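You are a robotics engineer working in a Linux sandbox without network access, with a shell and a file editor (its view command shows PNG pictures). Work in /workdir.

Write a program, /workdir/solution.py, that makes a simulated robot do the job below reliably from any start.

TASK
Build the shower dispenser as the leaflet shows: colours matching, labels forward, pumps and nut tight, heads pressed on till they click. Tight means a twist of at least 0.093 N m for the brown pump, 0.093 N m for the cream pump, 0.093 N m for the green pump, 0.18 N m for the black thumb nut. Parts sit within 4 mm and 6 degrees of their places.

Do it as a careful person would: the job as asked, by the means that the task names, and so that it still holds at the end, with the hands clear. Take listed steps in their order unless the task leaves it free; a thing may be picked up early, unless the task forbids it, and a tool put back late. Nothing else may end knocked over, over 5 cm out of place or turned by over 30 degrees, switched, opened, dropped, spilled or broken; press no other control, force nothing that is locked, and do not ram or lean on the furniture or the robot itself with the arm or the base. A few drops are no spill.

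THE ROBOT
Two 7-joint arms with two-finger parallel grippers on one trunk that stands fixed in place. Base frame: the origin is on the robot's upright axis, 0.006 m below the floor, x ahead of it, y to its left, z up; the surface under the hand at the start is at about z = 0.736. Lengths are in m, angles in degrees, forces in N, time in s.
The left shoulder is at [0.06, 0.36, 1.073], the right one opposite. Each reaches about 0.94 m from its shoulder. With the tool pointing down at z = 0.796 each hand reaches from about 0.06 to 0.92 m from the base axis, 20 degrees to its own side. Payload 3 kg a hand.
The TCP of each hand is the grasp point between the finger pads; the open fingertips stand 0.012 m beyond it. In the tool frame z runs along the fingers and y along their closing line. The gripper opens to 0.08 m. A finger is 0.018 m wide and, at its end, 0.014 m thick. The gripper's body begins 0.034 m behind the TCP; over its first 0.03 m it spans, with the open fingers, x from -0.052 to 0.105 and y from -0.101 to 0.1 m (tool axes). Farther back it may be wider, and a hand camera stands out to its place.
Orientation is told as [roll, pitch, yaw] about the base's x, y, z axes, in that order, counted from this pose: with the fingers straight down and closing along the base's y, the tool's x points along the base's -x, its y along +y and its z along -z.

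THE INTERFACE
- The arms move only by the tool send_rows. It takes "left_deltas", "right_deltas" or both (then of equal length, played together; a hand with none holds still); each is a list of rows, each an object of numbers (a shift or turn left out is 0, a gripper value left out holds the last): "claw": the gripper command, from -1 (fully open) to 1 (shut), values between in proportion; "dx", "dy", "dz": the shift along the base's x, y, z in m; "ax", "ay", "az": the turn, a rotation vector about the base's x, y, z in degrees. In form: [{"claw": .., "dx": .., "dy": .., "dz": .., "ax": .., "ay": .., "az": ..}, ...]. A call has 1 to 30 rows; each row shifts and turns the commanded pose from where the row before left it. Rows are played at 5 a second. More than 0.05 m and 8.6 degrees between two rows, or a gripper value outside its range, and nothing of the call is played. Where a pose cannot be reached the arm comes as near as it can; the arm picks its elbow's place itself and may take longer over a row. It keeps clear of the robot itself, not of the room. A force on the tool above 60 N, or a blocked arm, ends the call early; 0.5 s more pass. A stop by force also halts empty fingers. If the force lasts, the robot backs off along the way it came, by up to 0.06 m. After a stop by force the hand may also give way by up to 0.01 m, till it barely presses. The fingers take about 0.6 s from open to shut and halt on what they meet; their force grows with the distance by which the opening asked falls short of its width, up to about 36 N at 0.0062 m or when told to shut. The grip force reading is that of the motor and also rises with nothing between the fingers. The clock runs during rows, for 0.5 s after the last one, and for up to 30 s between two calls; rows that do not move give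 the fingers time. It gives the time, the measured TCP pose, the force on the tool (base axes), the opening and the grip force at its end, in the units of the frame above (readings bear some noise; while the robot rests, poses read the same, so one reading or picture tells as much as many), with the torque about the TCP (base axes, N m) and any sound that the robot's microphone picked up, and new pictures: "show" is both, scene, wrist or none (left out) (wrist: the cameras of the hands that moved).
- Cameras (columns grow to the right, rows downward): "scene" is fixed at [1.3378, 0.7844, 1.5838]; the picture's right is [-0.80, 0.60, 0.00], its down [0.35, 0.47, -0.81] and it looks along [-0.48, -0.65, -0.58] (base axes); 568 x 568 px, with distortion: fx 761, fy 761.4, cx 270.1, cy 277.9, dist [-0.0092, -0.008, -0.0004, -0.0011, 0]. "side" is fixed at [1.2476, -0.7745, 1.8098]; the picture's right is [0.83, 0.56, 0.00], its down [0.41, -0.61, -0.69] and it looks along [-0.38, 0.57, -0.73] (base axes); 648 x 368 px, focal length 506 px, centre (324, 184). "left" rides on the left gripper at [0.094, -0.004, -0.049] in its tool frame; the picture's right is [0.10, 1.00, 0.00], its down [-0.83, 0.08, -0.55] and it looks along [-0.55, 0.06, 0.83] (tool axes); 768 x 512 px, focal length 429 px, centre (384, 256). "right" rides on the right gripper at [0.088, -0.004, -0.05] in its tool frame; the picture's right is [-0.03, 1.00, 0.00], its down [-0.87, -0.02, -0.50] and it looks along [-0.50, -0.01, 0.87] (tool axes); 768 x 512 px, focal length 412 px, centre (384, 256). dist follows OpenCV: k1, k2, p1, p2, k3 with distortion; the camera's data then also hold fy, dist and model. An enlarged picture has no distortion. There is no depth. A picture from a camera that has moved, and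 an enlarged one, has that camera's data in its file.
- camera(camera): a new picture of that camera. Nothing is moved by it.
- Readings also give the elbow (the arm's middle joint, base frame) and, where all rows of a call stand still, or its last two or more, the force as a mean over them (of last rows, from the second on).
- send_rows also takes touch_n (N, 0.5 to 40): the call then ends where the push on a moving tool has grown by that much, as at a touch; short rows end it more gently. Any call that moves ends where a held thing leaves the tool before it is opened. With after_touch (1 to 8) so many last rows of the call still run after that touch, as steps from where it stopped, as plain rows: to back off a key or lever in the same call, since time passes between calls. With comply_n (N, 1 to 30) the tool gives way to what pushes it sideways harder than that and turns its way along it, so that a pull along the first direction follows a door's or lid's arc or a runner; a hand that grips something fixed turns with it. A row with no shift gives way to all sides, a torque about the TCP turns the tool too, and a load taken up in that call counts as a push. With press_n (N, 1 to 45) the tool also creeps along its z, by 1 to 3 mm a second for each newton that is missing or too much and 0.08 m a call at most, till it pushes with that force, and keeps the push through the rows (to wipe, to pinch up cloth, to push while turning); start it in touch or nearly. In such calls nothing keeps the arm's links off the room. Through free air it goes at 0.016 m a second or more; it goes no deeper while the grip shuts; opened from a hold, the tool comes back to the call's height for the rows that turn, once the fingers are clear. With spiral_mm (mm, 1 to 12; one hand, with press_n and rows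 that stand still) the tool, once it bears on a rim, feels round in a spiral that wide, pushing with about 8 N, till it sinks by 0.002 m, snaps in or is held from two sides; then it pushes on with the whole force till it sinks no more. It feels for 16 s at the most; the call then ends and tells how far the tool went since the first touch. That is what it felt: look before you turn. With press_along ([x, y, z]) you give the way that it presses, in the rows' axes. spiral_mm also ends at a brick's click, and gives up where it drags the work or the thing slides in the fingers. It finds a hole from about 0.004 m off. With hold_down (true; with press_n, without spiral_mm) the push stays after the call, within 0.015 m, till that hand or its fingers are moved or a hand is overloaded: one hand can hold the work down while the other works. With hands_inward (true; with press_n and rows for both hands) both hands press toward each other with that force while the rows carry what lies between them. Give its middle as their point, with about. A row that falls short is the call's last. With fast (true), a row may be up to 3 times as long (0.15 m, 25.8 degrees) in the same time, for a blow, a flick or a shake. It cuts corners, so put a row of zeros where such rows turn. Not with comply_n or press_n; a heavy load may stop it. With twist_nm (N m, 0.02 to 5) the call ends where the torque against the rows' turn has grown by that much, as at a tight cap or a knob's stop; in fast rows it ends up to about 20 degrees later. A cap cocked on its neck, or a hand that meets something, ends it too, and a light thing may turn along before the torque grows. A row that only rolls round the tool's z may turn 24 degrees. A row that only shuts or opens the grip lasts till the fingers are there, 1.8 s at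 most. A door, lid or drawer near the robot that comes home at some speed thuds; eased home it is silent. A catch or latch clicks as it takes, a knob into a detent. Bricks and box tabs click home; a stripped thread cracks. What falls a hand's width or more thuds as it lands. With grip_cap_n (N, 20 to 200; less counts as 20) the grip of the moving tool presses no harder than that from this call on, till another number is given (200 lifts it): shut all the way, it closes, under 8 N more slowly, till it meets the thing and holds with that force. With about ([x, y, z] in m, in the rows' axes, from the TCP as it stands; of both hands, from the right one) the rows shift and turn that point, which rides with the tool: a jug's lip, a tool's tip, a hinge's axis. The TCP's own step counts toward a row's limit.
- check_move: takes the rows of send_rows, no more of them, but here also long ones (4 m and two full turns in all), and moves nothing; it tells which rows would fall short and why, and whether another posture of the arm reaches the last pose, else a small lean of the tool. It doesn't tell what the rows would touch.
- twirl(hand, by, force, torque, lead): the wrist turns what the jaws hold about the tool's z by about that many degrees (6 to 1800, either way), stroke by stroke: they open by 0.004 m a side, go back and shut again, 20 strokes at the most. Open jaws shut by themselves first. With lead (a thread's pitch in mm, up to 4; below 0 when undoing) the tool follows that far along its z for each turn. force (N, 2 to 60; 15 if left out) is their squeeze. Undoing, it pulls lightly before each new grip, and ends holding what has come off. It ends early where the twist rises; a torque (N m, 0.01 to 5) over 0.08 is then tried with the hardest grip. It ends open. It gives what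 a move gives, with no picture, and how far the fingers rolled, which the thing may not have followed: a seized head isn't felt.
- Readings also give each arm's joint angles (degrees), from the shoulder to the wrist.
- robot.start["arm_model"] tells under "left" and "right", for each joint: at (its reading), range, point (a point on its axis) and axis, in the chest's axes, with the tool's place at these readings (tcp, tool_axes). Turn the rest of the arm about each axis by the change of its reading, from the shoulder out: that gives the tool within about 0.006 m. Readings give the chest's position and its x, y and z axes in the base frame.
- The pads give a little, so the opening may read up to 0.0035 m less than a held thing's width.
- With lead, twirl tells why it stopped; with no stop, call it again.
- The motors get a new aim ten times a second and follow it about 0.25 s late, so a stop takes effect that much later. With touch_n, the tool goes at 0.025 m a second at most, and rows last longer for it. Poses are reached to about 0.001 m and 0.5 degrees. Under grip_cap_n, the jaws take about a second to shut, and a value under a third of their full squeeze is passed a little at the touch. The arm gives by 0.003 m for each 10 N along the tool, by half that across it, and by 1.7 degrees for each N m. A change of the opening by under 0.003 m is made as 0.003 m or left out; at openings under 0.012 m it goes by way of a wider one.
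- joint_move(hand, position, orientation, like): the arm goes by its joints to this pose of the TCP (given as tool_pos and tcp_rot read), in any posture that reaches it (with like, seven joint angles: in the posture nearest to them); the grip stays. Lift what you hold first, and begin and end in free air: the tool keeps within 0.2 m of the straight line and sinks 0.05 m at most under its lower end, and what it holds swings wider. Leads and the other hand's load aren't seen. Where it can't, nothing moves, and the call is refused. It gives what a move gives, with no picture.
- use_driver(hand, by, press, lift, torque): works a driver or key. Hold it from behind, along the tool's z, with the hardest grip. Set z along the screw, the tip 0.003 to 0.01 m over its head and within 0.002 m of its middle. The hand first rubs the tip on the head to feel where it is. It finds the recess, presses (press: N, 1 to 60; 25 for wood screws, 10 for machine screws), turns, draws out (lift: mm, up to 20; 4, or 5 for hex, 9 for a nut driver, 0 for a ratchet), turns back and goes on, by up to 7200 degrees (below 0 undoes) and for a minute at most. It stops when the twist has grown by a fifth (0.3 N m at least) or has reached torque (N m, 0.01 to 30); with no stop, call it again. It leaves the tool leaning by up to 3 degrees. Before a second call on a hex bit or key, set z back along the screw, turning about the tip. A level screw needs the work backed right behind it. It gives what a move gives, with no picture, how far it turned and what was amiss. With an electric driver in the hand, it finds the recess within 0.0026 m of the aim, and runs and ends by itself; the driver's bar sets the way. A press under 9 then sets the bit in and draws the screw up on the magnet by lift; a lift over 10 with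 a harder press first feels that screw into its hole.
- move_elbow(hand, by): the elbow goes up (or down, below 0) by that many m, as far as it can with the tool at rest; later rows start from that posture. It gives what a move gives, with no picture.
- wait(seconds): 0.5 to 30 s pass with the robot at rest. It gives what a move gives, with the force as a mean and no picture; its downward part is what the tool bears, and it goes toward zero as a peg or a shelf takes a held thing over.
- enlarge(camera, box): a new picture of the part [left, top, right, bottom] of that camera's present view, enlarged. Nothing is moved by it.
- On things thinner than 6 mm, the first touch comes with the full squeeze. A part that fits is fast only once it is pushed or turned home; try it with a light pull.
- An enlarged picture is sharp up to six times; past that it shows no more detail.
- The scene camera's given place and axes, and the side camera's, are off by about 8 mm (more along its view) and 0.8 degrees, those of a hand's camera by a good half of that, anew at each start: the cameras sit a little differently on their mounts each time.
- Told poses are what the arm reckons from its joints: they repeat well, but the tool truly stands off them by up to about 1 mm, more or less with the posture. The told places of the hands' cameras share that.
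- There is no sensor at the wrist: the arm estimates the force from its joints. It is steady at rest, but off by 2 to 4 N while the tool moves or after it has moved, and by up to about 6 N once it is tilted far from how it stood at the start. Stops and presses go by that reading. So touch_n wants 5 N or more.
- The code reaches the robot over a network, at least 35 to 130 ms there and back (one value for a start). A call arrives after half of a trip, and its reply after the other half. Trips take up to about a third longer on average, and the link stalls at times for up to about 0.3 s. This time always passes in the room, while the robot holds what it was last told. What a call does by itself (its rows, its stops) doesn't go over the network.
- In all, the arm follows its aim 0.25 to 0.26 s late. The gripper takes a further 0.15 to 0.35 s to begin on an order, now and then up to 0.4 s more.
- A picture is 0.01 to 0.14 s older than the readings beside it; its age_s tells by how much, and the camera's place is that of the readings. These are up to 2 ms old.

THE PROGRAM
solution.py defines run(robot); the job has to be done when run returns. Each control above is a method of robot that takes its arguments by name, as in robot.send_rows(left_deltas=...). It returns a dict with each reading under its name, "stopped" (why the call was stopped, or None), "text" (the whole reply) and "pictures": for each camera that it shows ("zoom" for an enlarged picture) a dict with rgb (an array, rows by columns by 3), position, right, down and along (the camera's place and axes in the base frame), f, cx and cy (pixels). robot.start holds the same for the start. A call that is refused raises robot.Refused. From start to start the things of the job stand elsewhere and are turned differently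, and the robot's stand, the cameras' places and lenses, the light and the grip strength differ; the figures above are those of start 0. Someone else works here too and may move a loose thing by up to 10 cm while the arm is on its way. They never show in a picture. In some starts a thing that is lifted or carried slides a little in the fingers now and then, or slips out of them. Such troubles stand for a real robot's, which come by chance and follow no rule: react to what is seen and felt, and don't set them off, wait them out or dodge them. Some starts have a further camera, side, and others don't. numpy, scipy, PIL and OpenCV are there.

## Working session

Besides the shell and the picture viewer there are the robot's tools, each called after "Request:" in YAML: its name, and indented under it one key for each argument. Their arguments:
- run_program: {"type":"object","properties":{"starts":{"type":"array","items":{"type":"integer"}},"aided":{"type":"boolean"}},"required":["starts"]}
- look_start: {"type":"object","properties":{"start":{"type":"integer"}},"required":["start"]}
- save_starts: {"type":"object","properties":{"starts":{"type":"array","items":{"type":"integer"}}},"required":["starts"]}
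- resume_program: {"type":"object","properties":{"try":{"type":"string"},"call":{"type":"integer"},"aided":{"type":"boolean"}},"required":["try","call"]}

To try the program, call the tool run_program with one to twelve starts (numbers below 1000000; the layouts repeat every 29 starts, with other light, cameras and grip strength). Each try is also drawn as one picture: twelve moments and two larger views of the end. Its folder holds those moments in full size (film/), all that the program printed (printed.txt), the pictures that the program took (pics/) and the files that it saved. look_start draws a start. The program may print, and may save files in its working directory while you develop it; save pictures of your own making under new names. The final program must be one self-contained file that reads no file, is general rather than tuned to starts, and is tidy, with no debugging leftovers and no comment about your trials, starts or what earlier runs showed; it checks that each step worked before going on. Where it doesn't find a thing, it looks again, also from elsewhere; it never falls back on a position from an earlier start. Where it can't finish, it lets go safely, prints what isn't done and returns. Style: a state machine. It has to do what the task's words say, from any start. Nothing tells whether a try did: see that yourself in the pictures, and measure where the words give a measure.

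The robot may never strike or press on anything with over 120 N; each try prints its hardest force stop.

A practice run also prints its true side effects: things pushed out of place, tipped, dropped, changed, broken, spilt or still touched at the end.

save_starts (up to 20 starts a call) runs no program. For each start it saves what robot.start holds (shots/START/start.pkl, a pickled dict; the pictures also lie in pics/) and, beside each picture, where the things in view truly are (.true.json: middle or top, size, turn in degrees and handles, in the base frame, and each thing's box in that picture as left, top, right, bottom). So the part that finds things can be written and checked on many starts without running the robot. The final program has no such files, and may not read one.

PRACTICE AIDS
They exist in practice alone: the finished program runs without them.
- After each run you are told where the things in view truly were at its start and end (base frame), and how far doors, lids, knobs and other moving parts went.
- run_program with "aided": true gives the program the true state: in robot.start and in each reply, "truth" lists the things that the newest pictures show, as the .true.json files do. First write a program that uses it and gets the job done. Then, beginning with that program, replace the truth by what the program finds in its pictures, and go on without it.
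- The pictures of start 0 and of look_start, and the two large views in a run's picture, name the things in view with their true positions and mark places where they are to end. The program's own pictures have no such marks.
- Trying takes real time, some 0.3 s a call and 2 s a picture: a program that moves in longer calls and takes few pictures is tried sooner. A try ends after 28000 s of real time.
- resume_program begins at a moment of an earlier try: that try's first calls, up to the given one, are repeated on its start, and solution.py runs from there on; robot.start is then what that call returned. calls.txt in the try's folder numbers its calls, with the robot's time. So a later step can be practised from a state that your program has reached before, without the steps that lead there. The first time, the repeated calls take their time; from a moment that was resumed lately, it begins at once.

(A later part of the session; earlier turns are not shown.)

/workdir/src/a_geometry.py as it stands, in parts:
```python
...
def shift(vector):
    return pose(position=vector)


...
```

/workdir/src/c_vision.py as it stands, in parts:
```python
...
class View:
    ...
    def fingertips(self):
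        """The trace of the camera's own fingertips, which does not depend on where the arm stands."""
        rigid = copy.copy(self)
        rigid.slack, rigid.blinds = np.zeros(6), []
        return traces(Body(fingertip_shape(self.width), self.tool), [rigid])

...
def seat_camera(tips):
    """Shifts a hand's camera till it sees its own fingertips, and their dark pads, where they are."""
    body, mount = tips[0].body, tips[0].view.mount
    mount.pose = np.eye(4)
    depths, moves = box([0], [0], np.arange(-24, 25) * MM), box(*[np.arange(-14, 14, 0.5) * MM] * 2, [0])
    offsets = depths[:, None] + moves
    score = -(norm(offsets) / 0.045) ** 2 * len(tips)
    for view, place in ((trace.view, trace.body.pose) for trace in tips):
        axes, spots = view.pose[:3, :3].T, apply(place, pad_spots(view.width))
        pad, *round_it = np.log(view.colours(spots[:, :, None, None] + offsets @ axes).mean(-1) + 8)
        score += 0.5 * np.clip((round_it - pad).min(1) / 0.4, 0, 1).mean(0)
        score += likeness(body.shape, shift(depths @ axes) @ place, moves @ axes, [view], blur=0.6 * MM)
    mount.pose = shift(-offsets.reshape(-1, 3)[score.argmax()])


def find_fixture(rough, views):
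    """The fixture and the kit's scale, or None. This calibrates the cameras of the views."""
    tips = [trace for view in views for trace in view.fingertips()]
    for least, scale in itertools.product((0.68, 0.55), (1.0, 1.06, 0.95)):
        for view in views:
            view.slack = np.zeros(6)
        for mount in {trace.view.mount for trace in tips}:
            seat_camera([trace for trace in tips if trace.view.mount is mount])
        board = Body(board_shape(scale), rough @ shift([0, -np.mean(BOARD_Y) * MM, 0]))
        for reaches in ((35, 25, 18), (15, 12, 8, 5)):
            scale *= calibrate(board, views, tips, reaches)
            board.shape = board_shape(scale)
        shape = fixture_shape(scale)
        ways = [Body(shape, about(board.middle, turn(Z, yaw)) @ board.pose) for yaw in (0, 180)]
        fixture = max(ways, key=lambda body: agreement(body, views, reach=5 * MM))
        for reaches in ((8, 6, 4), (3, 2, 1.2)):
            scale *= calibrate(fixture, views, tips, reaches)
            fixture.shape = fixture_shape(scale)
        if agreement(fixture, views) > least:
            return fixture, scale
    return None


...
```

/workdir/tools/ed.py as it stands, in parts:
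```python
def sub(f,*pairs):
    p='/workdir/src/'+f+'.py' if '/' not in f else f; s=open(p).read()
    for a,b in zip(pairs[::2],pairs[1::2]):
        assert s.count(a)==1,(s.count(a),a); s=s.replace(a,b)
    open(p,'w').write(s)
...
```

```bash
cd /workdir; cat src/g_job.py
```

```text
from f_plan import *
# ---------------------------------------------------------------- looking

# Where a camera stands over the board and the point that it looks at: outward along it, and towards the robot.
BOARD_SIGHTS = [((x, y), (0.9 * x, 0)) for x, y in ((0.36, 0.17), (0.12, 0.17), (0.12, -0.15), (0.36, -0.15))]


class Eyes:
    """Takes the hands' cameras to where they see what is wanted."""

    def __init__(self, scene, hands):
        self.scene, self.hands = scene, hands

    def survey(self, board, sights=BOARD_SIGHTS):
        """Views from high above the board. Each hand takes these sights on its own side."""
        views, offsets = [], box((0, 0.07, 0.14), (0, 0.06, 0.12), [0])
        board = board if board[1, 0] > 0 else board @ turn(Z, 180)
        for hand, mirror in zip(self.hands, ([1, 1, 1], [-1, 1, 1])):
            for eye, target in sights:
                eyes, target = (offsets + [*eye, 0.42]) * mirror, np.r_[target, 0] * mirror
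                tools, costs = hand.aims(apply(board, eyes), apply(board, target))
                costs = costs + 8 * norm(offsets)[:, None] + 0.5 * np.abs(tools[..., :3, 0] @ board[:3, 0])
                choice = hand.choose(tools.reshape(-1, 4, 4), costs.ravel())
                if choice:
                    hand.travel(*choice[1:])
                    views.append(hand.picture())
            hand.park()
        return views

    def look_round(self, board):
        """Views of what stands beyond the board's ends and behind its back."""
        back = np.sign(board[1, 0])
        behind, beyond = ((0.12, -0.08 * back), (0.08, 0.38 * back)), ((0.5, 0.18), (0.55, 0.05 * back - 0.03))
        return self.survey(board, [behind, beyond])

    def look_at(self, points, subject=None, count=2, nearest=0.22, facing=None):
        """Views of the points from directions well apart; if normals are given, of a face with one of them."""
        target, others, views = points.mean(0), self.scene.bodies([subject]), []
        bearing, slant, _ = box(ALL_ROUND[::3] + 30 * self.scene.random.random(), (8, 22, 36, 50, 62), [0]).T
        directions = (turn(Z, bearing) @ turn(Y, slant))[:, :3, 2]
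        hidden = [np.any([body.hides(points, target + 0.3 * way, MM) for body in others], axis=0).mean()
                  for way in directions]
        costs, distances = 5 * np.array(hidden) + ((slant - 30) / 45) ** 2, nearest + np.array([0, 0.08, 0.18])
        if facing is not None:
            costs[angle(directions[:, None], facing).min(1) > 57] = np.inf
        for _ in range(count):
            choices = []
            for hand in self.hands:
                tools, leans = hand.aims((target + np.multiply.outer(distances, directions)).reshape(-1, 3), target)
                total = 0.5 * leans + np.add.outer(4 * distances, costs).reshape(-1, 1) + 0.4 * hand.parked
                choice = hand.choose(tools.reshape(-1, 4, 4), total.ravel())
                choices += [(*choice, hand)] if choice else []
            if choices:
                _, posture, tool, hand = min(choices, key=lambda choice: choice[0])
                hand.travel(posture, tool)
                views.append(hand.picture())
                costs += 3 * np.exp(-(angle(directions, views[-1].eye - target) / 40) ** 2)
        return views

    def seek_label(self, bottle, views):
        """Looks at more faces of a bottle till it is known which one bears the label."""
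        doubtful = self.scene.read_label(bottle, views)
        for _ in range(3):
            if len(doubtful):
                middles = apply(bottle.pose, np.outer(LABEL_ROWS, Z) * self.scene.unit)
                labels = middles[:, None] + doubtful * BOTTLE_HALF * self.scene.unit
                views = views + self.look_at(labels.reshape(-1, 3), bottle, 1, facing=doubtful)
                doubtful = self.scene.read_label(bottle, views)

    def look_past(self, hand, target, view, count):
        """Views of a point from different sides, past what the hand holds. view is the one from where it is now."""
        scene, home, views = self.scene, hand.aim, []
        rolls, offsets = np.arange(-120, 121, 30), box(*[np.arange(-2, 3) * 0.05] * 2, (0, 0.03, 0.07))
        tools = (shift(offsets)[:, None] @ about(target, turn(Z, rolls)) @ home).reshape(-1, 4, 4)
        costs = np.add.outer(norm(offsets) / 0.06, np.abs(rolls) / 120).ravel()
        keep = np.all([view.sees(apply(home @ inverse(tools), target - drop * Z), [hand.load], 3 * MM)
                       for drop in (0, 0.01)], axis=0)
        keep = np.flatnonzero(keep)[np.argsort(costs[keep])[:150]]
        postures, able = hand.chain.solve(tools[keep], hand.posture, 25)
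        able &= (hand.chain.strain(postures) < 1.2) & (hand.room(postures, scene.obstacles([hand.load])) > 8 * MM)
        tools, costs = tools[keep], np.where(able | (costs[keep] == 0), costs[keep], np.inf)
        eyes = apply(tools @ inverse(home), view.eye)
        others = scene.bodies([hand.load])
        costs[[any(body.hides(target[None], eye)[0] for body in others) for eye in eyes]] = np.inf
        while len(views) < count and np.isfinite(costs).any():
            k = costs.argmin()
            if costs[k] > 0:
                hand.travel(postures[k], tools[k])
            views.append(hand.picture() if costs[k] > 0 else view)
            costs += 3 * np.cos(np.radians(heading(eyes - target) - heading(eyes[k] - target))) ** 2
            costs[k] = np.inf
        return views

    def gauge(self, hand):
        """Finds how a part sits in the fingers, where it may slide and pivot. Gives the view that showed it."""
        def fitted(start):
            part.pose = start
            fit(part, [view], (3, 2, 1), others, PINCHED, axes)
            doubt = 0.1 * np.tanh(apart(part.pose, before, 6 * MM, 7))
            return agreement(part, [view], others, 0.7 * MM) - doubt, part.pose

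        part, view, axes = hand.load, hand.picture(), hand.pose[:3, :3]
        others, before = self.scene.bodies([part]), hand.pose @ hand.hold
        poses = hand.pose @ turn(Y, np.arange(-30, 31, 3)) @ hand.hold
        spins = turn(Z, np.arange(-24, 25, 4) if part.kind == "head" else [0])
        spun = (poses[:, None] @ spins).reshape(-1, 4, 4)
        slips = box(np.arange(-8, 9), [0], np.arange(-4, 9)) * 1.5 * MM @ axes.T
        scores = likeness(part.shape, spun, slips, [view], others, 1.5 * MM)
        slid = (shift(slips[scores.argmax(1)]) @ spun)[np.argsort(-scores.max(1))[:5]]
        sunk = shift(box([0], [0], (-3, -5, -7, -9)) * MM)[:, None] @ poses[9:-9]
        found = [fitted(start) for start in (*poses[5:-5], *before @ spins, *slid, *sunk.reshape(-1, 4, 4))]
        if max(score for score, _ in found) < 0.3:
            slips = box(np.linspace(-0.5, 0.5, 11), [0], (0, 0.1, 0.2)) * part.shape.radius @ axes.T
            found += [fitted(shift(slip) @ start) for slip in slips for start in poses[7:-7:3]]
        score, part.pose = max(found, key=lambda item: item[0])
        if score > 0.2:
            fit(part, [view], (1, 0.7), others, PINCHED + [0, 0, 0, 0, 0.015, 0], axes)
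            hand.sighted(view.eye)
        part.pose = hand.pose @ hand.hold
        return view


# ---------------------------------------------------------------- the job

MOST_SURVEYS, MOST_TRIES, MOST_TROUBLES = 3, 14, 80
# A part has gone into its place once it is less than so many millimetres above its goal.
ENTERED = {"bottle": 18.0, "pump": 2.0, "plate": 3.5, "nut": 10.0, "head": 5.5}
# The pitch (mm) of each thread, the twist (N m) it is given, well over what counts as tight, and where it is gripped.
THREADS = {"pump": (3.0, 0.17, 19.0), "nut": (1.0, 0.3, 14.5)}
HOVER = np.array([0.05 * Z])
# Offsets (tool x, y) at which a part is tried when it does not go in at once.
PECKS = np.vstack([0 * X] + [ring(radius, 0, sides=sides)[np.argsort(np.arange(sides) % (sides // 2), kind="stable")]
                             for radius, sides in ((1.3, 6), (2.5, 12))]) * MM


class Job:
    """The state machine. Each state is a method that does one thing, checks it and gives the next state."""

    def __init__(self, robot):
        self.robot, self.scene = robot, Scene()
        self.hands = [Hand(robot, name, self.scene) for name in HANDS]
        self.hands[0].other, self.hands[1].other = self.hands[::-1]
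        self.eyes = Eyes(self.scene, self.hands)
        self.part = self.move = self.fresh = None
        self.to_shift, self.setbacks = [], []
        self.surveys = self.troubles = 0

    def run(self, state):
        """Goes from state to state. Whatever goes wrong in one, the hands are made safe first."""
        while state:
            try:
                state = state()
            except Exception as trouble:
                print(f"Trouble: {trouble}")
                self.troubles += 1
                state = self.recover if state != self.finish else self.report

    @property
    def due(self):
        """The parts of the leaflet's first step that is not complete."""
        pending = [part for part in self.scene.parts.values() if not part.done]
        return [part for part in pending if STEPS.index(part.kind) == min(STEPS.index(p.kind) for p in pending)]

    # -- finding out what to do

    def survey(self):
        """Finds the board, the holder, what stands round them and the parts."""
        scene, pictures = self.scene, dict(self.robot.start["pictures"])
        self.surveys += 1
        for hand in self.hands:
            hand.slide(shift(Z * max(1.15 - hand.pose[2, 3], 0)) @ hand.pose, 0.04, claw=-0.25)
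        for hand in self.hands:
            hand.park()
        for name in pictures if self.surveys > 1 else ():
            pictures[name] = self.robot.camera(camera=name)["pictures"][name]
        board = find_board([View(picture) for picture in pictures.values()])
        askew = turn(Z, 8 * (self.surveys - 1))
        views = [] if board is None else self.eyes.survey(board @ askew)
        found = views and find_fixture(board, views)
        if not found:
            raise Trouble("the holder and its board were not found")
        views += self.eyes.look_round(found[0].pose @ askew)
        scene.furnish(*found)
        views = [scene.balance(view) for view in views]
        scene.leaflet = find_leaflet(scene.table, views) or scene.leaflet
        scene.basket = find_basket(scene.table, views) or scene.basket
        if not (scene.leaflet and scene.basket) and self.surveys < MOST_SURVEYS:
            scene.fixture = None
            raise Trouble("the leaflet or the basket was not found")
        for part in scene.parts.values():
            scene.find(part, views)
        scene.read_order(views)
        for part in scene.loose():
            if part.kind == "bottle":
                scene.read_label(part, views)
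        self.to_shift = [part for part in scene.loose() if boxed_in(scene, self.hands, part)]
        return self.choose

    def choose(self):
        """Picks the part to deal with next: one that is missing, one that must be shifted, or one that is due."""
        def rank(part):
            return Planner(self.scene, self.hands, part).pick_cost + part.tries // 3 * 4 - 4 * (part is self.part)

        if self.scene.fixture is None:
            return self.survey if self.surveys < MOST_SURVEYS else self.finish
        due = [part for part in self.due if part.tries < MOST_TRIES]
        if not due or self.troubles > MOST_TROUBLES:
            return self.finish
        missing = [part for part in self.scene.parts.values() if part.pose is None and (part in due or not part.sought)]
        self.to_shift = [part for part in self.to_shift if part in self.scene.loose() and part.tries < MOST_TRIES // 2]
        if missing or self.to_shift or len(due) == 1:
            self.part = (missing + self.to_shift + due)[0]
        else:
            self.part = min(due, key=rank)
        self.part.tries += 1
        if missing:
            return self.search
        return self.plan if self.part is self.fresh else self.inspect

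    def search(self):
        """Looks for a missing part, first where it was last and then at whatever has not been seen yet."""
        scene, part, views = self.scene, self.part, []
        cells = apply(scene.table, box(np.arange(-0.48, 0.5, 0.02), np.arange(-0.3, 0.26, 0.02), [0.022]))
        if part.hope is None:
            near = scene.fixture.middle if part.last_seen is None else part.last_seen
            part.hope = 0.05 + np.exp(-(norm((cells - near)[:, :2]) / 0.12) ** 2)
            part.hope *= scene.clearance(cells[:, None]) > 4 * MM
        hope, neighbours = part.hope, norm(cells[:, None] - cells) < 0.07
        for _ in range(8):
            patch = neighbours[(neighbours @ hope).argmax()]
            patch = cells[patch & (hope > 0.3 * hope[patch].max())]
            views = views[-2:] + self.eyes.look_at(patch, nearest=0.3)
            part.sought = not (views and scene.find(part, views))
            if not part.sought:
                return self.inspect
            for view in views[-2:]:
                hope[view.sees(cells, scene.bodies()) & (norm(cells - view.eye) < 0.45)] *= 0.2
            hope[norm(cells - patch.mean(0)) < 0.07] *= 0.3
        part.tries += 3
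        raise Trouble(f"the {part.name} was not found")

    def inspect(self):
        """Looks at the part from close by, and at whatever lies round it."""
        scene, part = self.scene, self.part
        points, before = apply(part.pose, part.shape.skin[::len(part.shape.skin) // 40]), part.centre
        views = self.eyes.look_at(points[scene.clearance(points[:, None], [part]) > -MM], part)
        if not views:
            raise Trouble(f"the {part.name} cannot be looked at")
        scene.review(views, part)
        if not scene.find(part, views) or norm(part.centre - before) > 0.05:
            return self.choose
        if part.kind == "bottle":
            self.eyes.seek_label(part, views)
        self.fresh, part.hope = part, None
        return self.judge

    def judge(self):
        """Decides from what was seen whether the part is home, needs fastening or has to be taken up.
        A part that is fast would lift others along, so it is only looked at again."""
        part = self.part
        beside, above, tilted, turned = self.scene.misfit(part)
        entered = beside < (12 if part.fastened else 7) and above < 12.5 and tilted < 10
        if entered and part in self.due and part.faced and turned < 5:
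            home = above < 3 and (tilted < 5 or part.kind == "head")
            part.done = home and (part.fastened or part.kind in ("bottle", "plate"))
            if part.kind in THREADS and not part.done and part.tries < MOST_TRIES:
                part.tries += 1
                return self.screw
        if part.fastened:
            self.fresh, part.tries = None, part.tries + 3
        if part in self.to_shift and part.handled and not boxed_in(self.scene, self.hands, part):
            self.to_shift.remove(part)
        return self.choose if part.handled else self.plan

    def plan(self):
        """Works out how to bring the part nearer to its seat."""
        part, self.fresh = self.part, None
        planner = Planner(self.scene, self.hands, part)
        part.pose = planner.place
        other = None if planner.picks else hindrance(self.scene, self.hands, part)
        if other and other.tries < MOST_TRIES // 2:
            self.to_shift.insert(0, other)
            return self.choose
        barred = [purpose for purpose in self.setbacks if planner.holder and self.setbacks.count(purpose) > 1]
        self.move = planner.best(barred if part in self.due and part.faced else barred + ["seat"])
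        if not planner.holder:
            return self.approach if self.move else self.contrive
        if not self.move:
            raise Trouble(f"there is no clear way to set the {part.name} down")
        return self.carry

    def contrive(self):
        """Works out how to get at a part that no plain move reaches."""
        coaxer = Coaxer(self.scene, self.hands, self.part)
        self.move = coaxer.to_room()
        if not self.move or self.part.tries > MOST_TRIES // 3:
            found = easing(self.scene, self.hands, self.part)
            if found:
                self.scene.eased.append(found[0])
                self.move = found[1]
                return self.ease
        self.move = self.move or coaxer.graze() or coaxer.nudge()
        if not self.move:
            self.part.tries += 2
            self.scene.mishaps.clear()
            self.to_shift = [part for part in self.to_shift if part is not self.part]
            raise Trouble(f"there is no clear way to move the {self.part.name}")
        return self.approach

    def ease(self):
        """Slides the leaflet or the board a little with the fingertips, and sees where everything is then."""
        scene, move, hand, body = self.scene, self.move, self.move.hand, self.scene.eased[-1]
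        hand.jaws(move.opening)
        hand.travel(move.pick_posture, shift(move.way_in[-1]) @ move.entry)
        if hand.enter(move.entry):
            hand.slide(shift(move.way_out[-1]) @ move.entry, 0.004, touch_n=25)
            short = norm(move.way_out[-1] - difference(move.entry, hand.pose)[:3])
            body.move(max(1 - short / EASING, 0) * difference(body.pose, move.goal), scene.riders(body))
        hand.withdraw(np.vstack([0 * Z, move.way_in]) - 8 * MM * unit(move.way_out[-1]))
        views = self.eyes.survey(scene.fixture.pose @ shift(np.mean(BOARD_Y) * scene.unit * Y))
        views += self.eyes.look_round(scene.fixture.pose)
        scene.track(views)
        scene.leaflet = find_leaflet(scene.table, views) or scene.leaflet
        for part in scene.loose():
            scene.find(part, views)
        return self.choose

    # -- taking a part

    def approach(self):
        """Brings the open fingers near the part and makes sure that it is still there."""
        scene, part, move, hand = self.scene, self.part, self.move, self.move.hand
        if hand.width > move.opening + 3 * MM:
            hand.jaws(move.opening)
        hand.travel(move.pick_posture, shift(move.way_in[-1]) @ part.pose @ move.entry)
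        hand.jaws(move.opening)
        view, others = hand.picture(), scene.bodies([part])
        if view.sees(apply(part.pose, part.shape.rough_skin), others).mean() > (0.15 if part.kind == "plate" else 0.4):
            fit(part, [view], (4, 2.5, 1.5, 1), others, NUDGED)
            gone = scene.credit(part, [view]) < 0.55 * part.clarity and agreement(part, [view], others) < 0.55
            if gone and not scene.dread(hand.pose) > 0.5:
                scene.mishaps.append(hand.pose)
                raise Trouble(f"the {part.name} is not where it was")
        return self.grasp if move.grip else self.shove

    def shove(self):
        """Slides a part that cannot be lifted along the board, between the fingers or ahead of them."""
        part, move, hand = self.part, self.move, self.move.hand
        tool, part.handled = part.pose @ move.entry, True
        self.scene.mishaps.append(tool)
        if not hand.enter(tool):
            raise Trouble(f"the hand met something on its way to the {part.name}")
        if move.purpose == "shove":
            hand.jaws(0)
        raised, end = shift(move.way_out) @ tool
        if hand.slide(raised, touch_n=15):
            hand.slide(end, 0.005, touch_n=8)
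        part.pose = shift(difference(end, hand.aim)[:3]) @ move.goal
        if move.purpose == "shove":
            hand.jaws(0.018)
        hand.withdraw(np.vstack([0 * Z, move.way_in]) - 3 * MM * unit(move.way_out[-1]))
        return self.inspect

    def grasp(self):
        """Closes the fingers on the part and lifts it clear."""
        part, move, hand = self.part, self.move, self.move.hand
        tool, hover, part.handled, part.fastened = part.pose @ move.entry, hand.aim, True, False
        if hand.enter(tool):
            hand.jaws(0)
            may_swivel = part.kind == "head" and move.grip.costs >= 2
            if max(move.grip.widths - (15 if may_swivel else 6) * MM, EMPTY) < hand.width < move.grip.widths + 3 * MM:
                short = (inverse(hand.pose) @ tool)[:3, 3] * [1, 0, 1]
                hand.take(part, move.grip, shift(short) @ inverse(move.grip.poses))
                self.setbacks = []
                if hand.withdraw(move.way_out):
                    return self.gauge
                hand.slide(tool, touch_n=15)
            hand.let_go(move.opening)
        hand.haven = hover
        self.scene.mishaps.append(tool)
        raise Trouble(f"the fingers did not get the {part.name}")

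    def gauge(self):
        """Sees how the part sits in the fingers, and plans anew if that is not as meant."""
        hand = self.move.hand
        self.eyes.gauge(hand)
        as_meant = apart(inverse(hand.hold), self.move.grip.poses, 4 * MM, 8) < 1
        return self.carry if as_meant and not self.setbacks else self.plan

    # -- setting it down

    def carry(self):
        """Takes the part to just above where it is to go."""
        move, hand = self.move, self.move.hand
        hand.travel(move.place_posture, shift(move.way_down[-1]) @ move.goal @ inverse(hand.hold))
        return self.aim

    def aim(self):
        """Looks once more at the part in the fingers, and at the thing that it is to go into or onto."""
        scene, part, move, hand = self.scene, self.part, self.move, self.move.hand
        view, posture = self.eyes.gauge(hand), hand.posture
        if apart(inverse(hand.hold), move.grip.poses, 6 * MM, 12) > 1:
            raise Trouble(f"the {part.name} has slid in the fingers")
        if move.purpose != "seat":
            on_board = inverse(scene.fixture.pose) @ move.goal
            scene.track([view])
            move.goal = scene.fixture.pose @ on_board
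            return self.insert if move.purpose == "rack" else self.set_down
        seat, views = scene.seat(part), [view]
        if part.kind != "bottle":
            views = self.eyes.look_past(hand, scene.opening(part), view, 1 if part.kind == "pump" else 2)
        for other in views:
            other.blinds.append(Body(part.shape, other.tool @ hand.hold))
        move.goal = scene.sight_seat(part, views) @ inverse(seat) @ move.goal
        if any(other is not view for other in views):
            hand.travel(posture, shift(move.way_down[-1]) @ move.goal @ inverse(hand.hold))
            self.eyes.gauge(hand)
        return self.insert

    def set_down(self):
        """Lowers the part onto a free spot."""
        move, hand = self.move, self.move.hand
        tool = move.goal @ inverse(hand.hold)
        hand.slide(shift(move.way_down[-1]) @ tool)
        hand.slide(shift(-MM * Z) @ tool, 0.004, touch_n=6)
        if hand.pose[2, 3] > tool[2, 3] + 7 * MM and self.setbacks.count("spot") < 2:
            self.scene.mishaps.append(tool)
            raise Trouble(f"the {self.part.name} met something on its way down")
        return self.release

    def insert(self):
        """Lowers the part into its seat or the rack; where it does not go in, feels round for the opening."""
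        scene, part, move, hand = self.scene, self.part, self.move, self.move.hand
        tool = move.goal @ inverse(hand.hold)
        height = move.way_down[-1, 2]
        for offset in apply(turn(Z, heading(np.cross(tool[:3, 1], Z))), PECKS if self.setbacks else PECKS[:7]):
            hand.slide(shift(offset + height * Z) @ tool)
            hand.slide(shift(offset - 4 * MM * Z) @ tool, 0.003, touch_n=6)
            if hand.pose[2, 3] - tool[2, 3] < ENTERED[part.kind] * scene.unit:
                return self.press if part.kind == "head" else self.release
            hand.slide(shift(3 * MM * Z) @ hand.aim)
            height = hand.aim[2, 3] - tool[2, 3]
        scene.mishaps.append(tool)
        raise Trouble(f"the {part.name} does not go into its place")

    def press(self):
        """Pushes the head that the fingers hold onto its stem."""
        self.part.fastened = self.move.hand.press_down()
        return self.release

    def release(self):
        """Opens the fingers, wide where there is room so that nothing clings to a pad, and draws them back."""
        part, move, hand = self.part, self.move, self.move.hand
        openings = move.grip.widths + np.array([8, 14, 20, 26]) * MM
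        room = way_room(np.array([hand.pose] * len(openings)), openings, move.way_back, self.scene.obstacles([part]))
        hand.let_go(openings.max(where=room > 3 * MM, initial=openings[0]))
        if not hand.withdraw(move.way_back):
            raise Trouble(f"the hand was held back on its way from the {part.name}")
        if move.purpose != "seat" or part.fastened:
            return self.inspect
        return {"pump": self.screw, "nut": self.screw, "head": self.push}.get(part.kind, self.inspect)

    # -- fastening it

    def hover(self, point, opening):
        """Brings a hand upright over a point of the part. Gives the hand, and its pose for where the point is seen."""
        scene, part, choices = self.scene, self.part, []
        tools = shift(point) @ turn(Z, ALL_ROUND) @ pose(TOOL_DOWN)
        for hand in self.hands:
            postures, costs = hand.reach_along(tools, [HOVER], scene.obstacles([part]))
            costs += np.abs(postures[:, 6] - (hand.chain.low + hand.chain.high)[6] / 2) + 0.4 * hand.parked
            choices.append((costs.min(), hand, postures[costs.argmin()], tools[costs.argmin()]))
        cost, hand, posture, tool = min(choices, key=lambda choice: choice[0])
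        if cost == np.inf:
            raise Trouble(f"no hand reaches the {part.name} from above")
        hand.travel(posture, shift(HOVER[0]) @ tool)
        hand.jaws(opening)
        before = part.centre
        fit(part, [hand.picture()], (4, 2.5, 1.5, 1), scene.bodies([part]), SHIFTED)
        return hand, shift(part.centre - before) @ tool

    def push(self):
        """Pushes a head that has not clicked yet with the shut fingertips."""
        hand, tool = self.hover(self.part.pose[:3, 3] + (HEAD * self.scene.unit + 0.016) * Z, 0)
        hand.clicked = False
        self.part.fastened = hand.enter(tool) and hand.press_down()
        hand.withdraw(HOVER)
        return self.inspect

    def screw(self):
        """Runs a pump or the nut down its thread from above. It is tight once it has borne the twist twice running."""
        scene, part = self.scene, self.part
        lead, torque, height = THREADS[part.kind]
        opening, above = np.ptp(part.shape.solids[0][:, 0]) + 0.012, max(scene.misfit(part)[1], 0) * scene.unit
        hand, tool = self.hover(part.pose[:3, 3] + height * scene.unit * Z, opening)
        if not hand.enter(tool):
            raise Trouble(f"the fingers met something on their way to the {part.name}")
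        left, part.fastened = 360 * (above + 2 * MM) / (lead * MM) + 180, False
        while left > 30 and not part.fastened:
            left -= max(hand.twirl(min(left, 1800), lead), 90)
            if "twist" in hand.stopped:
                hand.slide(pose(tool[:3, :3], hand.aim[:3, 3]))
                part.fastened = all(hand.wring(torque, opening) for _ in range(2))
            elif hand.stopped:
                break
        part.pose = shift(part.pose[:3, 3] - np.clip(tool[2, 3] - hand.pose[2, 3], 0, above) * Z)
        hand.jaws(opening)
        hand.withdraw(HOVER)
        return self.inspect

    # -- when things go wrong, and the end

    def recover(self):
        """Takes the hands back to free air after a step has failed."""
        self.fresh = None
        for hand in self.hands:
            haven, hand.haven = hand.haven, None
            if haven is not None and apart(hand.pose, haven, 3 * MM, 3) > 1:
                hand.slide(haven, touch_n=20)
        if any(hand.load for hand in self.hands):
            self.setbacks.append(self.move and self.move.purpose)
            return self.gauge if self.move and len(self.setbacks) < 7 else self.put_down
        return self.choose

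    def put_down(self):
        """Lowers what the hand holds till it rests, and lets go."""
        hand = next(hand for hand in self.hands if hand.load)
        hand.haven = hand.aim
        try:
            hand.slide(shift(-Z * self.scene.lift(hand.load)) @ hand.aim, 0.004, touch_n=6)
        finally:
            hand.let_go(hand.width + 0.01)
        return self.recover

    def finish(self):
        """Takes both hands clear of the work."""
        for hand in self.hands:
            hand.park()
        return self.report

    def report(self):
        """Tells what is left undone."""
        pending = [part.name for part in self.scene.parts.values() if not part.done]
        if not self.scene.parts:
            print("Nothing is done: the holder was not found.")
        elif pending:
            print("Not done:", ", ".join(pending))
        else:
            print("The dispenser is built.")


def run(robot):
    job = Job(robot)
    job.run(job.survey)
```

```bash
cd /workdir; cat dev/notips.py dev/sc.py; cat dev/dj.py; cat tools/chk.py
```

```text
from rp import *
import c_vision
runs=['052_start2012','052_start2014','052_start2016','052_start2017','052_start2018','052_start2019','043_start43','048_start1039','036_start13','037_start23','039_start28','043_start53'][int(sys.argv[1])::2]
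for name in runs:
    R=Run(name); j=R.job(1); S=j.scene
    for hi in (0,1):
        vs=R.views(0)[:8]; h=j.hands[hi]; m=h.mount.pose
        mine=[v for v in vs if v.hand is h]; v=mine[0]
        top=int(v.project(apply(v.tool,np.array([[8.75,33,9.9],[8.75,-33,9.9]])*MM))[0][:,1].min())+int(sys.argv[2])
        told=v.told
        for v in mine: v.rgb=np.ascontiguousarray(v.rgb[:top]); v.size=np.array([768,min(top,512)]); v.__dict__.pop('smooth',None)
        for g in j.hands: g.mount.pose=np.eye(4)
        n=len(mine[0].fingertips())
        r=find_fixture(S.fixture.pose@shift(np.mean(BOARD_Y)*S.unit*Y),vs)
        tcp=apply(inverse(told@m),mine[0].tool[:3,3])
        print(name,h.name,'tips',n,r and D(S.fixture.pose,r[0].pose)[:3],'mount',D(np.eye(4),m)[:3],'err',D(m,h.mount.pose),'at tcp',((apply(h.mount.pose,tcp)-apply(m,tcp))/MM).round(1),flush=True)
from rp import *
import os
def landscape(tips):
    body, mount = tips[0].body, tips[0].view.mount
    mount.pose = np.eye(4)
    depths, moves = box([0], [0], np.arange(-18, 19) * MM), box(*[np.arange(-14, 14, 0.5) * MM] * 2, [0])
    prior = -(norm(depths[:, None] + moves) / 0.04) ** 2; like=0; dark=0
    for trace in tips:
        view=trace.view; axes = view.pose[:3, :3].T
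        like = like+ likeness(body.shape, shift(depths @ axes) @ trace.body.pose, moves @ axes, [view], blur=0.6 * MM)/len(tips)
        spots=apply(view.tool,np.array([[(8.75,side*(view.width/MM/2+y),z) for side in (-1,1)] for y,z in ((8,8.2),(11.3,6),(8,11.6))])*MM)
        pad,*rest=np.log(view.colours(spots[...,None,None,:]+(depths[:,None]+moves)@axes).mean(-1)+8)
        dark=dark+np.clip((rest-pad).min(1)/0.4,0,1).mean(0)/len(tips)
    return depths[:,None]+moves,prior,like,dark
if __name__=='__main__':
  runs=[d.split('/')[-1] for d in sorted(glob.glob('/workdir/runs/0[345]*')) if os.path.exists(d+'/snaps.pkl') and int(d.split('/')[-1][:3])>=35]
  runs=list({r.split('_')[1]:r for r in runs}.values())[int(sys.argv[1])::2]
  for name in runs:
    try: R=Run(name); j=R.job(1); vs=R.views(0)[:8]
    except Exception: continue
    for h in j.hands:
        tips=[t for v in vs if v.hand is h for t in v.fingertips()]
        if not tips: continue
        t=tips[0]; P=apply(t.body.pose,t.body.shape.points); px=t.view.project(P)[0]; hit=np.mean([t.match(0.7*MM).hits.mean() for t in tips]); m=h.mount.pose
        off,prior,like,dark=landscape(tips); axes=t.view.pose[:3,:3].T
        dev=np.abs(t.view.project(P[::9,None,None]+off@axes)[0]-px[::9,None,None]).max((0,-1))*t.view.project(P)[1].mean()/t.view.f/MM
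        o=[]
        for s in (prior+like,prior+like+0.5*dark):
            o.append('%.2f %+.2f'%(s[dev<1.5].max(),s[dev<1.5].max()-s[dev>2.5].max()))
        k=np.unravel_index((prior+like+0.5*dark).argmax(),like.shape)
        print(name,h.name,'hit %.2f'%hit,*o,'dark %.2f'%dark[k],D(np.eye(4),m),flush=True); h.mount.pose=m
"""dev only: appended after the built program; logs states, true errors, overlays and light snapshots"""
import sys; sys.path[:0]=['/workdir/dev']
from harness import Logged,overlay
import pickle,time,traceback,os
TN={'bottle':'dispenser bottle','pump':'pump','head':'pump head'}
def tname(p): return {'plate':'lock plate','nut':'black thumb nut'}.get(p.kind) or f'{p.colour} {TN[p.kind]}'
def terr(job,p):
    t=job.robot.truth.get(tname(p))
    if p.pose is None: return 'LOST'+(str(t['centre']) if t else '')
    s='tilt %.1f'%tilt(p.pose)
    if t: s+='/%s err %s yaw %.1f'%(t.get('tilt'),((p.middle-t['centre'])/MM).round(1),wrap(heading(p.pose[:3,0])-t['yaw']))
    m=job.scene.misfit(p)
    return s+(' misfit %.1f %.1f %.1f %.1f'%m if m[0]<15 else '')
def snap(job):
    S=job.scene
    if S.fixture is None: return None
    return dict(n=job.robot.n,unit=S.unit,fix=S.fixture.pose,holder=S.holder.pose,table=S.table,order=S.order,mishaps=list(S.mishaps),furn=[(b.shape.solids,b.pose) for b in S.furniture[2:]],
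      parts={k:{a:v for a,v in p.__dict__.items() if a!='shape'} for k,p in S.parts.items()},part=job.part and (job.part.kind,job.part.colour),
      hands=[dict(pose=h.pose,aim=h.aim,posture=h.posture,width=h.width,hold=h.hold,illusion=h.illusion,grip=h.grip and h.grip.__dict__,mount=dict(h.mount.__dict__),load=h.load and (h.load.kind,h.load.colour)) for h in job.hands])
STATES=[n for n,f in Job.__dict__.items() if callable(f) and n not in('run','__init__')]
def wrapstate(name):
    f=getattr(Job,name)
    def g(self,*a):
        if a: return f(self,*a)
        self.robot.state=name; t0=time.process_time(); self.snaps.append((name,snap(self)))
        print(f"[{len(self.snaps)-1}] {name.upper()} {self.part.name if self.part else ''} t={self.robot.clock:.0f}")
        if sum(n=='recover' for n,_ in self.snaps)>int(open('/workdir/LIMIT').read()): raise KeyboardInterrupt
        if self.robot.clock>3600: raise KeyboardInterrupt
        if os.path.exists('/workdir/SURVEY') and name=='choose': pickle.dump((self.start0,self.snaps,self.shots),open('snaps.pkl','wb')); raise KeyboardInterrupt
        try: return f(self)
        except (Trouble,self.robot.Refused): raise
        except Exception: print('Trouble: BUG',traceback.format_exc()); raise
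        finally:
            p,m,S=self.part,self.move,self.scene; o=[]
            if name=='survey' and S.fixture: o=[f'\n      {q.name} {terr(self,q)} {q.faced}' for q in S.parts.values()]+[[q.name for q in self.to_shift],S.unit,len(S.furniture)]
            if name in('plan','contrive') and m: o=[m.purpose,m.hand.name,'lean %.0f w %.1f cost %.1f'%(m.grip.leans,m.grip.widths/MM,m.cost),(m.grip.poses[:3,3]/S.unit).round(0),'SWIVEL'*bool(m.entry is not None and apart(m.entry,m.grip.poses,MM,3)>1)] if m.grip else [m.purpose,m.hand.name,(m.way_out[-1]/MM).round()]
            if name in('inspect','approach','gauge','aim','search'): o=[terr(self,p),p.faced]
            if name in('insert','press','screw','push') and p.pose is not None: o=['misfit %.1f %.1f %.1f %.1f'%S.misfit(p),p.fastened]
            if name=='judge': o=['DONE' if p.done else '']
            t=self.robot.truth.get('dispenser holder')
            if name in('aim','inspect') and t: o+=['holder err',((S.holder.middle-t['centre'])/MM).round(1),round(wrap(heading(S.holder.pose[:3,0])-t['yaw']),1)]
            if name=='aim' and m.purpose=='seat': o+=['mate',((m.goal-S.seat(p))[:2,3]/MM).round(1)]
            if name in('gauge','aim') and m.hand.load: o+=['hold',(difference(inverse(m.grip.poses),m.hand.hold)*([1e3]*3+[57.3]*3)).round(1)]
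            if o or time.process_time()-t0>3: print('    =',*o,'cpu %.0f'%(time.process_time()-t0))
            pickle.dump((self.start0,self.snaps,self.shots),open('snaps.pkl','wb'))
    g.__name__=name; setattr(Job,name,g)
for n in STATES: wrapstate(n)
_pic=Hand.picture
def picture(self):
    v=_pic(self); job=self.robot.job; flush(job); job.last=(v,f'{self.robot.n:04d}_{self.robot.state}')
    job.shots.append(dict(n=self.robot.n,k=len(job.snaps)-1,hand=self.name,told=v.told,f=v.f,tool=v.tool,width=v.width,truth=dict(self.robot.truth)))
    return v
def flush(job): pass
if os.path.exists('/workdir/WRONGLABEL'):
    _seek=Eyes.seek_label
    def seek(self,b,views):
        _seek(self,b,views)
        if b.faced and not hasattr(b,'fooled') and tilt(b.pose)<10 and not self.scene.holds(b.centre):
            b.fooled=True; a={'brown':90,'cream':-90,'green':180}[b.colour]; b.pose=b.pose@turn(Z,a); print('FOOLED',b.name,a)
    Eyes.seek_label=seek
    _due=Job.due.fget
    Job.due=property(lambda self:[p for p in _due(self) if p.kind=='bottle'])
Hand.picture=picture
def run(robot):
    real=sys.stdout; sys.stdout=open('log.txt','w',buffering=1); t0=time.time()
    r=Logged(robot)
    if os.path.exists('/workdir/RESUME'): r.start=pickle.load(open(f"/workdir/runs/{open('/workdir/RESUME').read().split()[0]}/snaps.pkl",'rb'))[0]
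    job=r.job=Job(r); job.snaps,job.shots=[],[]
    job.start0={k:v for k,v in r.start.items() if k!='pictures'}; job.start0['pictures']={n:{**p,'rgb':p['rgb'][:1,:1]} for n,p in r.start['pictures'].items()}
    first=job.survey
    if os.path.exists('/workdir/RESUME'):
        name,k,st=open('/workdir/RESUME').read().split(); start,snaps,shots=pickle.load(open(f'/workdir/runs/{name}/snaps.pkl','rb')); d=snaps[int(k)][1]
        r.start=start; job=r.job=Job(r); job.snaps,job.shots,job.start0=[('survey',None)],[],start; S=job.scene; S.furnish(Body(None,d['fix']),d['unit']/MM)
        S.leaflet,S.basket,*_=[Body(Shape([c/MM for c in so],spacing=8,grain=5),p) for so,p in d['furn']]+[None]
        S.fixture.pose,S.holder.pose,S.table,S.order,S.mishaps=d['fix'],d['holder'],d['table'],d['order'],list(d['mishaps'])
        for key,p in S.parts.items(): p.__dict__.update(d['parts'][key])
        for h,e in zip(job.hands,d['hands']):
            h.mount.__dict__.update(e['mount']); h.illusion=e.get('illusion'); h.pose,h.aim,h.posture,h.width,h.hold=(e[a] for a in('pose','aim','posture','width','hold')); h.grip=e['grip'] and Grips(**e['grip']); h.load=e['load'] and S.parts[e['load']]; h.haven=None
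        job.part=d['part'] and S.parts[d['part']]; first=getattr(job,st)
        if os.path.exists('/workdir/RESUME.py'): exec(open('/workdir/RESUME.py').read(),globals(),dict(job=job))
    try: job.run(first)
    except KeyboardInterrupt: print('STOPPED')
    except Exception: traceback.print_exc(file=sys.stdout)
    print('END t=%.0f real %.0f'%(r.clock,time.time()-t0)); sys.stdout=real
    L=open('log.txt').read().splitlines(); print(*[l[:110] for l in L if l.startswith('Trouble')][:6],*L[-2:],sep='\n')
# chk.py NNN: near misses in a batch
import glob,re,sys,numpy as np
for f in sorted(glob.glob(f'/workdir/runs/{sys.argv[1]}*/log.txt')):
    o=[]; worst=0; tries={}
    for l in open(f):
        m=re.match(r'\[(\d+)\] (\w+) (.*) t=',l)
        if m:
            k,st,p=m.groups()
            if st in('GRASP','SHOVE'): tries[p]=tries.get(p,0)+1
            if st in('EASE','SEARCH','PUSH','CONTRIVE','PUT_DOWN'): o.append(f'{k}{st[:4].lower()}')
        if re.search('leant on|hardest press|blocked|60 N|BUG|thud|crack',l): o.append(f'\n   {k} {st} '+l.strip()[-130:]+'\n')
        if l.startswith('Trouble'): o.append(f'{k}:'+l[9:].strip()[:46].replace('the ',''))
        m=re.search(r'holder err \[(.*?)\] (\S+)',l)
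        if m and st=='INSPECT': worst=max(worst,np.hypot(*list(map(float,m[1].split()))[:2]))
    print(f.split('/')[-2],'holder %.1f'%worst,{p:n for p,n in tries.items() if n>3},'; '.join(o))
```

```bash
cd /workdir; cat tools/ed.py; cat > tools/e12.py <<'EOF'
from ed import *
sub('c_vision','''    """Shifts a hand's camera till it sees its own fingertips, and their dark pads, where they are."""''',
'''    """Shifts a hand's camera till it sees its own fingertips, and their dark pads, where they are.
    Gives whether it does see them."""''')
sub('c_vision','''    mount.pose = shift(-offsets.reshape(-1, 3)[score.argmax()])
''','''    seen = score.max() > 0.6 * len(tips)
    print('SCORE', score.max() / len(tips))
    mount.pose = shift(-offsets.reshape(-1, 3)[score.argmax()] * seen)
    return seen
''')
sub('c_vision','''    tips = [trace for view in views for trace in view.fingertips()]
    for least, scale in itertools.product((0.68, 0.55), (1.0, 1.06, 0.95)):
        for view in views:
            view.slack = np.zeros(6)
        for mount in {trace.view.mount for trace in tips}:
            seat_camera([trace for trace in tips if trace.view.mount is mount])
''','''    shown = [trace for view in views for trace in view.fingertips()]
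    by_hand = [list(group) for _, group in itertools.groupby(shown, lambda trace: trace.view.mount)]
    for least, scale in itertools.product((0.68, 0.55), (1.0, 1.06, 0.95)):
        for view in views:
            view.slack = np.zeros(6)
        tips = sum(filter(seat_camera, by_hand), [])
''')
EOF
cd tools; PYTHONPATH=. python e12.py; cd ../dev; export OPENBLAS_NUM_THREADS=1; (timeout 500 python notips.py 0 0 > /tmp/n0.txt 2>&1 & timeout 500 python notips.py 1 0 > /tmp/n1.txt 2>&1; wait); cat /tmp/n0.txt /tmp/n1.txt
```

```text
def sub(f,*pairs):
    p='/workdir/src/'+f+'.py' if '/' not in f else f; s=open(p).read()
    for a,b in zip(pairs[::2],pairs[1::2]):
        assert s.count(a)==1,(s.count(a),a); s=s.replace(a,b)
    open(p,'w').write(s)
def between(f,a,b,new):
    """replace from marker a up to (not including) marker b"""
    p='/workdir/src/'+f+'.py'; s=open(p).read(); assert s.count(a)==1,(s.count(a),a)
    i=s.index(a); j=s.index(b,i+1) if b else len(s); open(p,'w').write(s[:i]+new+s[j:])
SCORE 1.2380336274537798
052_start2012 left tips 0 [ 0.  0. -0.] mount [ -3.6  -0.1 -11.1] err [0.  0.5 0.3 0.  0.  0. ] at tcp [0.  0.4 0.4]
SCORE 1.3078082773301394
052_start2012 right tips 0 [ 0.  -0.   0.1] mount [-2.2  2.2  4.4] err [-0.1  0.4 -0.2  0.   0.  -0. ] at tcp [-0.1  0.4 -0.2]
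SCORE 1.2051896008804215
052_start2016 left tips 0 [ 0.  -0.1 -0.7] mount [-2.   4.3  2.7] err [ 0.1 -0.5  1.2 -0.  -0.   0. ] at tcp [ 0.  -0.5  1.2]
SCORE 1.2411133749572023
052_start2016 right tips 0 [-0.  -0.1  0.5] mount [ 3.8  1.2 -4.7] err [-0.1  0.5 -1.1  0.  -0.  -0. ] at tcp [-0.1  0.5 -1.1]
SCORE 1.1097215157075502
052_start2018 left tips 0 [ 0.  -0.1 -0.9] mount [2.1 7.6 1.3] err [ 0.4 -0.3  1.6  0.  -0.   0. ] at tcp [ 0.4 -0.3  1.6]
SCORE 1.2384744123126141
SCORE 0.4130199726386732
052_start2018 right tips 1 [ 0.  -0.1  0.8] mount [ 1.2 -3.5  3.2] err [ 0.1  1.6 -1.5  0.1 -0.  -0. ] at tcp [ 0.1  1.4 -1.4]
SCORE 0.34446701857171413
SCORE 1.2983386396160776
043_start43 left tips 1 [-0.  -0.  -0.8] mount [ 0.1 -5.   5.2] err [ 1.2 -0.7  1.3 -0.  -0.1  0. ] at tcp [ 1.1 -0.6  1.3]
SCORE 0.8925351607744042
043_start43 right tips 0 [-0.2 -0.1  1.4] mount [-1.8  0.2 -1.4] err [-0.2  1.  -2.8  0.   0.  -0. ] at tcp [-0.2  0.9 -2.8]
SCORE 0.26130294776532037
SCORE 1.2352642462750196
036_start13 left tips 1 [-0.   0.1  0.2] mount [-0.1 -7.3 -8. ] err [ 0.4 -0.2 -0.6 -0.  -0.   0. ] at tcp [ 0.3 -0.1 -0.7]
SCORE 1.163899566168688
036_start13 right tips 0 [-0.   0.1 -0.4] mount [-2.   1.4  2.2] err [-0.7 -0.4  0.7 -0.   0.   0. ] at tcp [-0.6 -0.4  0.7]
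SCORE 1.1768229844163225
039_start28 left tips 0 [-0.   0.  -0.2] mount [-5.5 -0.7  0.6] err [ 0.5 -0.1  0.4 -0.  -0.   0. ] at tcp [ 0.5 -0.1  0.4]
SCORE 1.197805167677762
SCORE 0.2914992850495458
039_start28 right tips 1 [-0.  -0.   0.2] mount [-1.6 -5.1 -2.2] err [-0.   0.4 -0.3  0.  -0.   0. ] at tcp [-0.1  0.3 -0.3]
SCORE 1.1679318647558465
052_start2014 left tips 0 [ 0.  -0.1 -0.3] mount [-4.3  1.5 -2.7] err [ 0.3  0.1  0.7  0.  -0.   0. ] at tcp [0.2 0.1 0.7]
SCORE 1.1816386403316272
052_start2014 right tips 0 [-0.  -0.1  0.3] mount [-4.   3.2 10. ] err [-0.4  0.2 -0.7  0.   0.   0. ] at tcp [-0.3  0.2 -0.7]
SCORE 0.2494070275114348
SCORE 1.2506354754253761
052_start2017 left tips 1 [ 0.  -0.1 -0.4] mount [ 0.8 -4.8 -1.6] err [-0.3 -0.1  0.7  0.   0.  -0. ] at tcp [-0.3 -0.1  0.8]
SCORE 1.01951023630063
052_start2017 right tips 0 [ 0.  -0.1  0.2] mount [ 1.  -1.9 -8.9] err [-0.4  0.4 -0.7  0.   0.  -0. ] at tcp [-0.3  0.3 -0.6]
SCORE 1.2557369295496452
052_start2019 left tips 0 [-0.1  0.2 -0.5] mount [-1.9 -0.3 -5.2] err [ 0.2 -0.6 -0.2  0.  -0.  -0. ] at tcp [ 0.2 -0.7 -0.2]
SCORE 1.2114110982122974
052_start2019 right tips 0 [-0.   0.  -0.1] mount [ 3.4  1.5 -6.6] err [-0.4 -0.3  0.1 -0.   0.   0. ] at tcp [-0.4 -0.3  0.1]
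SCORE 0.24530957677237833
SCORE 1.1836951025392795
048_start1039 left tips 1 [-0.   0.1 -0. ] mount [ 5.8 -2.   3.9] err [ 0.4  0.1 -0.2  0.  -0.   0.1] at tcp [ 0.3  0.1 -0.2]
SCORE 1.1854880070129736
SCORE 0.22326973564563668
048_start1039 right tips 1 [-0. -0.  0.] mount [ 1.4 -5.1 -2.9] err [-0.4  0.6  0.2  0.   0.  -0. ] at tcp [-0.3  0.5  0.2]
SCORE 1.2649517143653404
037_start23 left tips 0 [-0.  -0.   0.1] mount [  0.7   1.9 -17.6] err [ 0.   0.5  0.   0.   0.  -0. ] at tcp [0.  0.5 0. ]
SCORE 1.1450850965367334
037_start23 right tips 0 [-0.   0.  -0.1] mount [-5.4  3.4 -5.3] err [-0.2  0.1  0.3  0.   0.   0. ] at tcp [-0.2  0.1  0.4]
SCORE 0.4243979075159798
SCORE 1.2553664295499392
043_start53 left tips 0 [ 0.  -0.1 -0.2] mount [-0.6 -4.1 -9.6] err [ 0.1  0.1  0.7  0.  -0.  -0. ] at tcp [0.1 0.1 0.7]
SCORE 1.1485308121144737
SCORE 0.3944740102202126
043_start53 right tips 1 [ 0.  -0.   0.5] mount [-3.5 -1.5  5.1] err [-0.2  1.3 -0.7  0.1 -0.  -0. ] at tcp [-0.1  1.1 -0.6]
```

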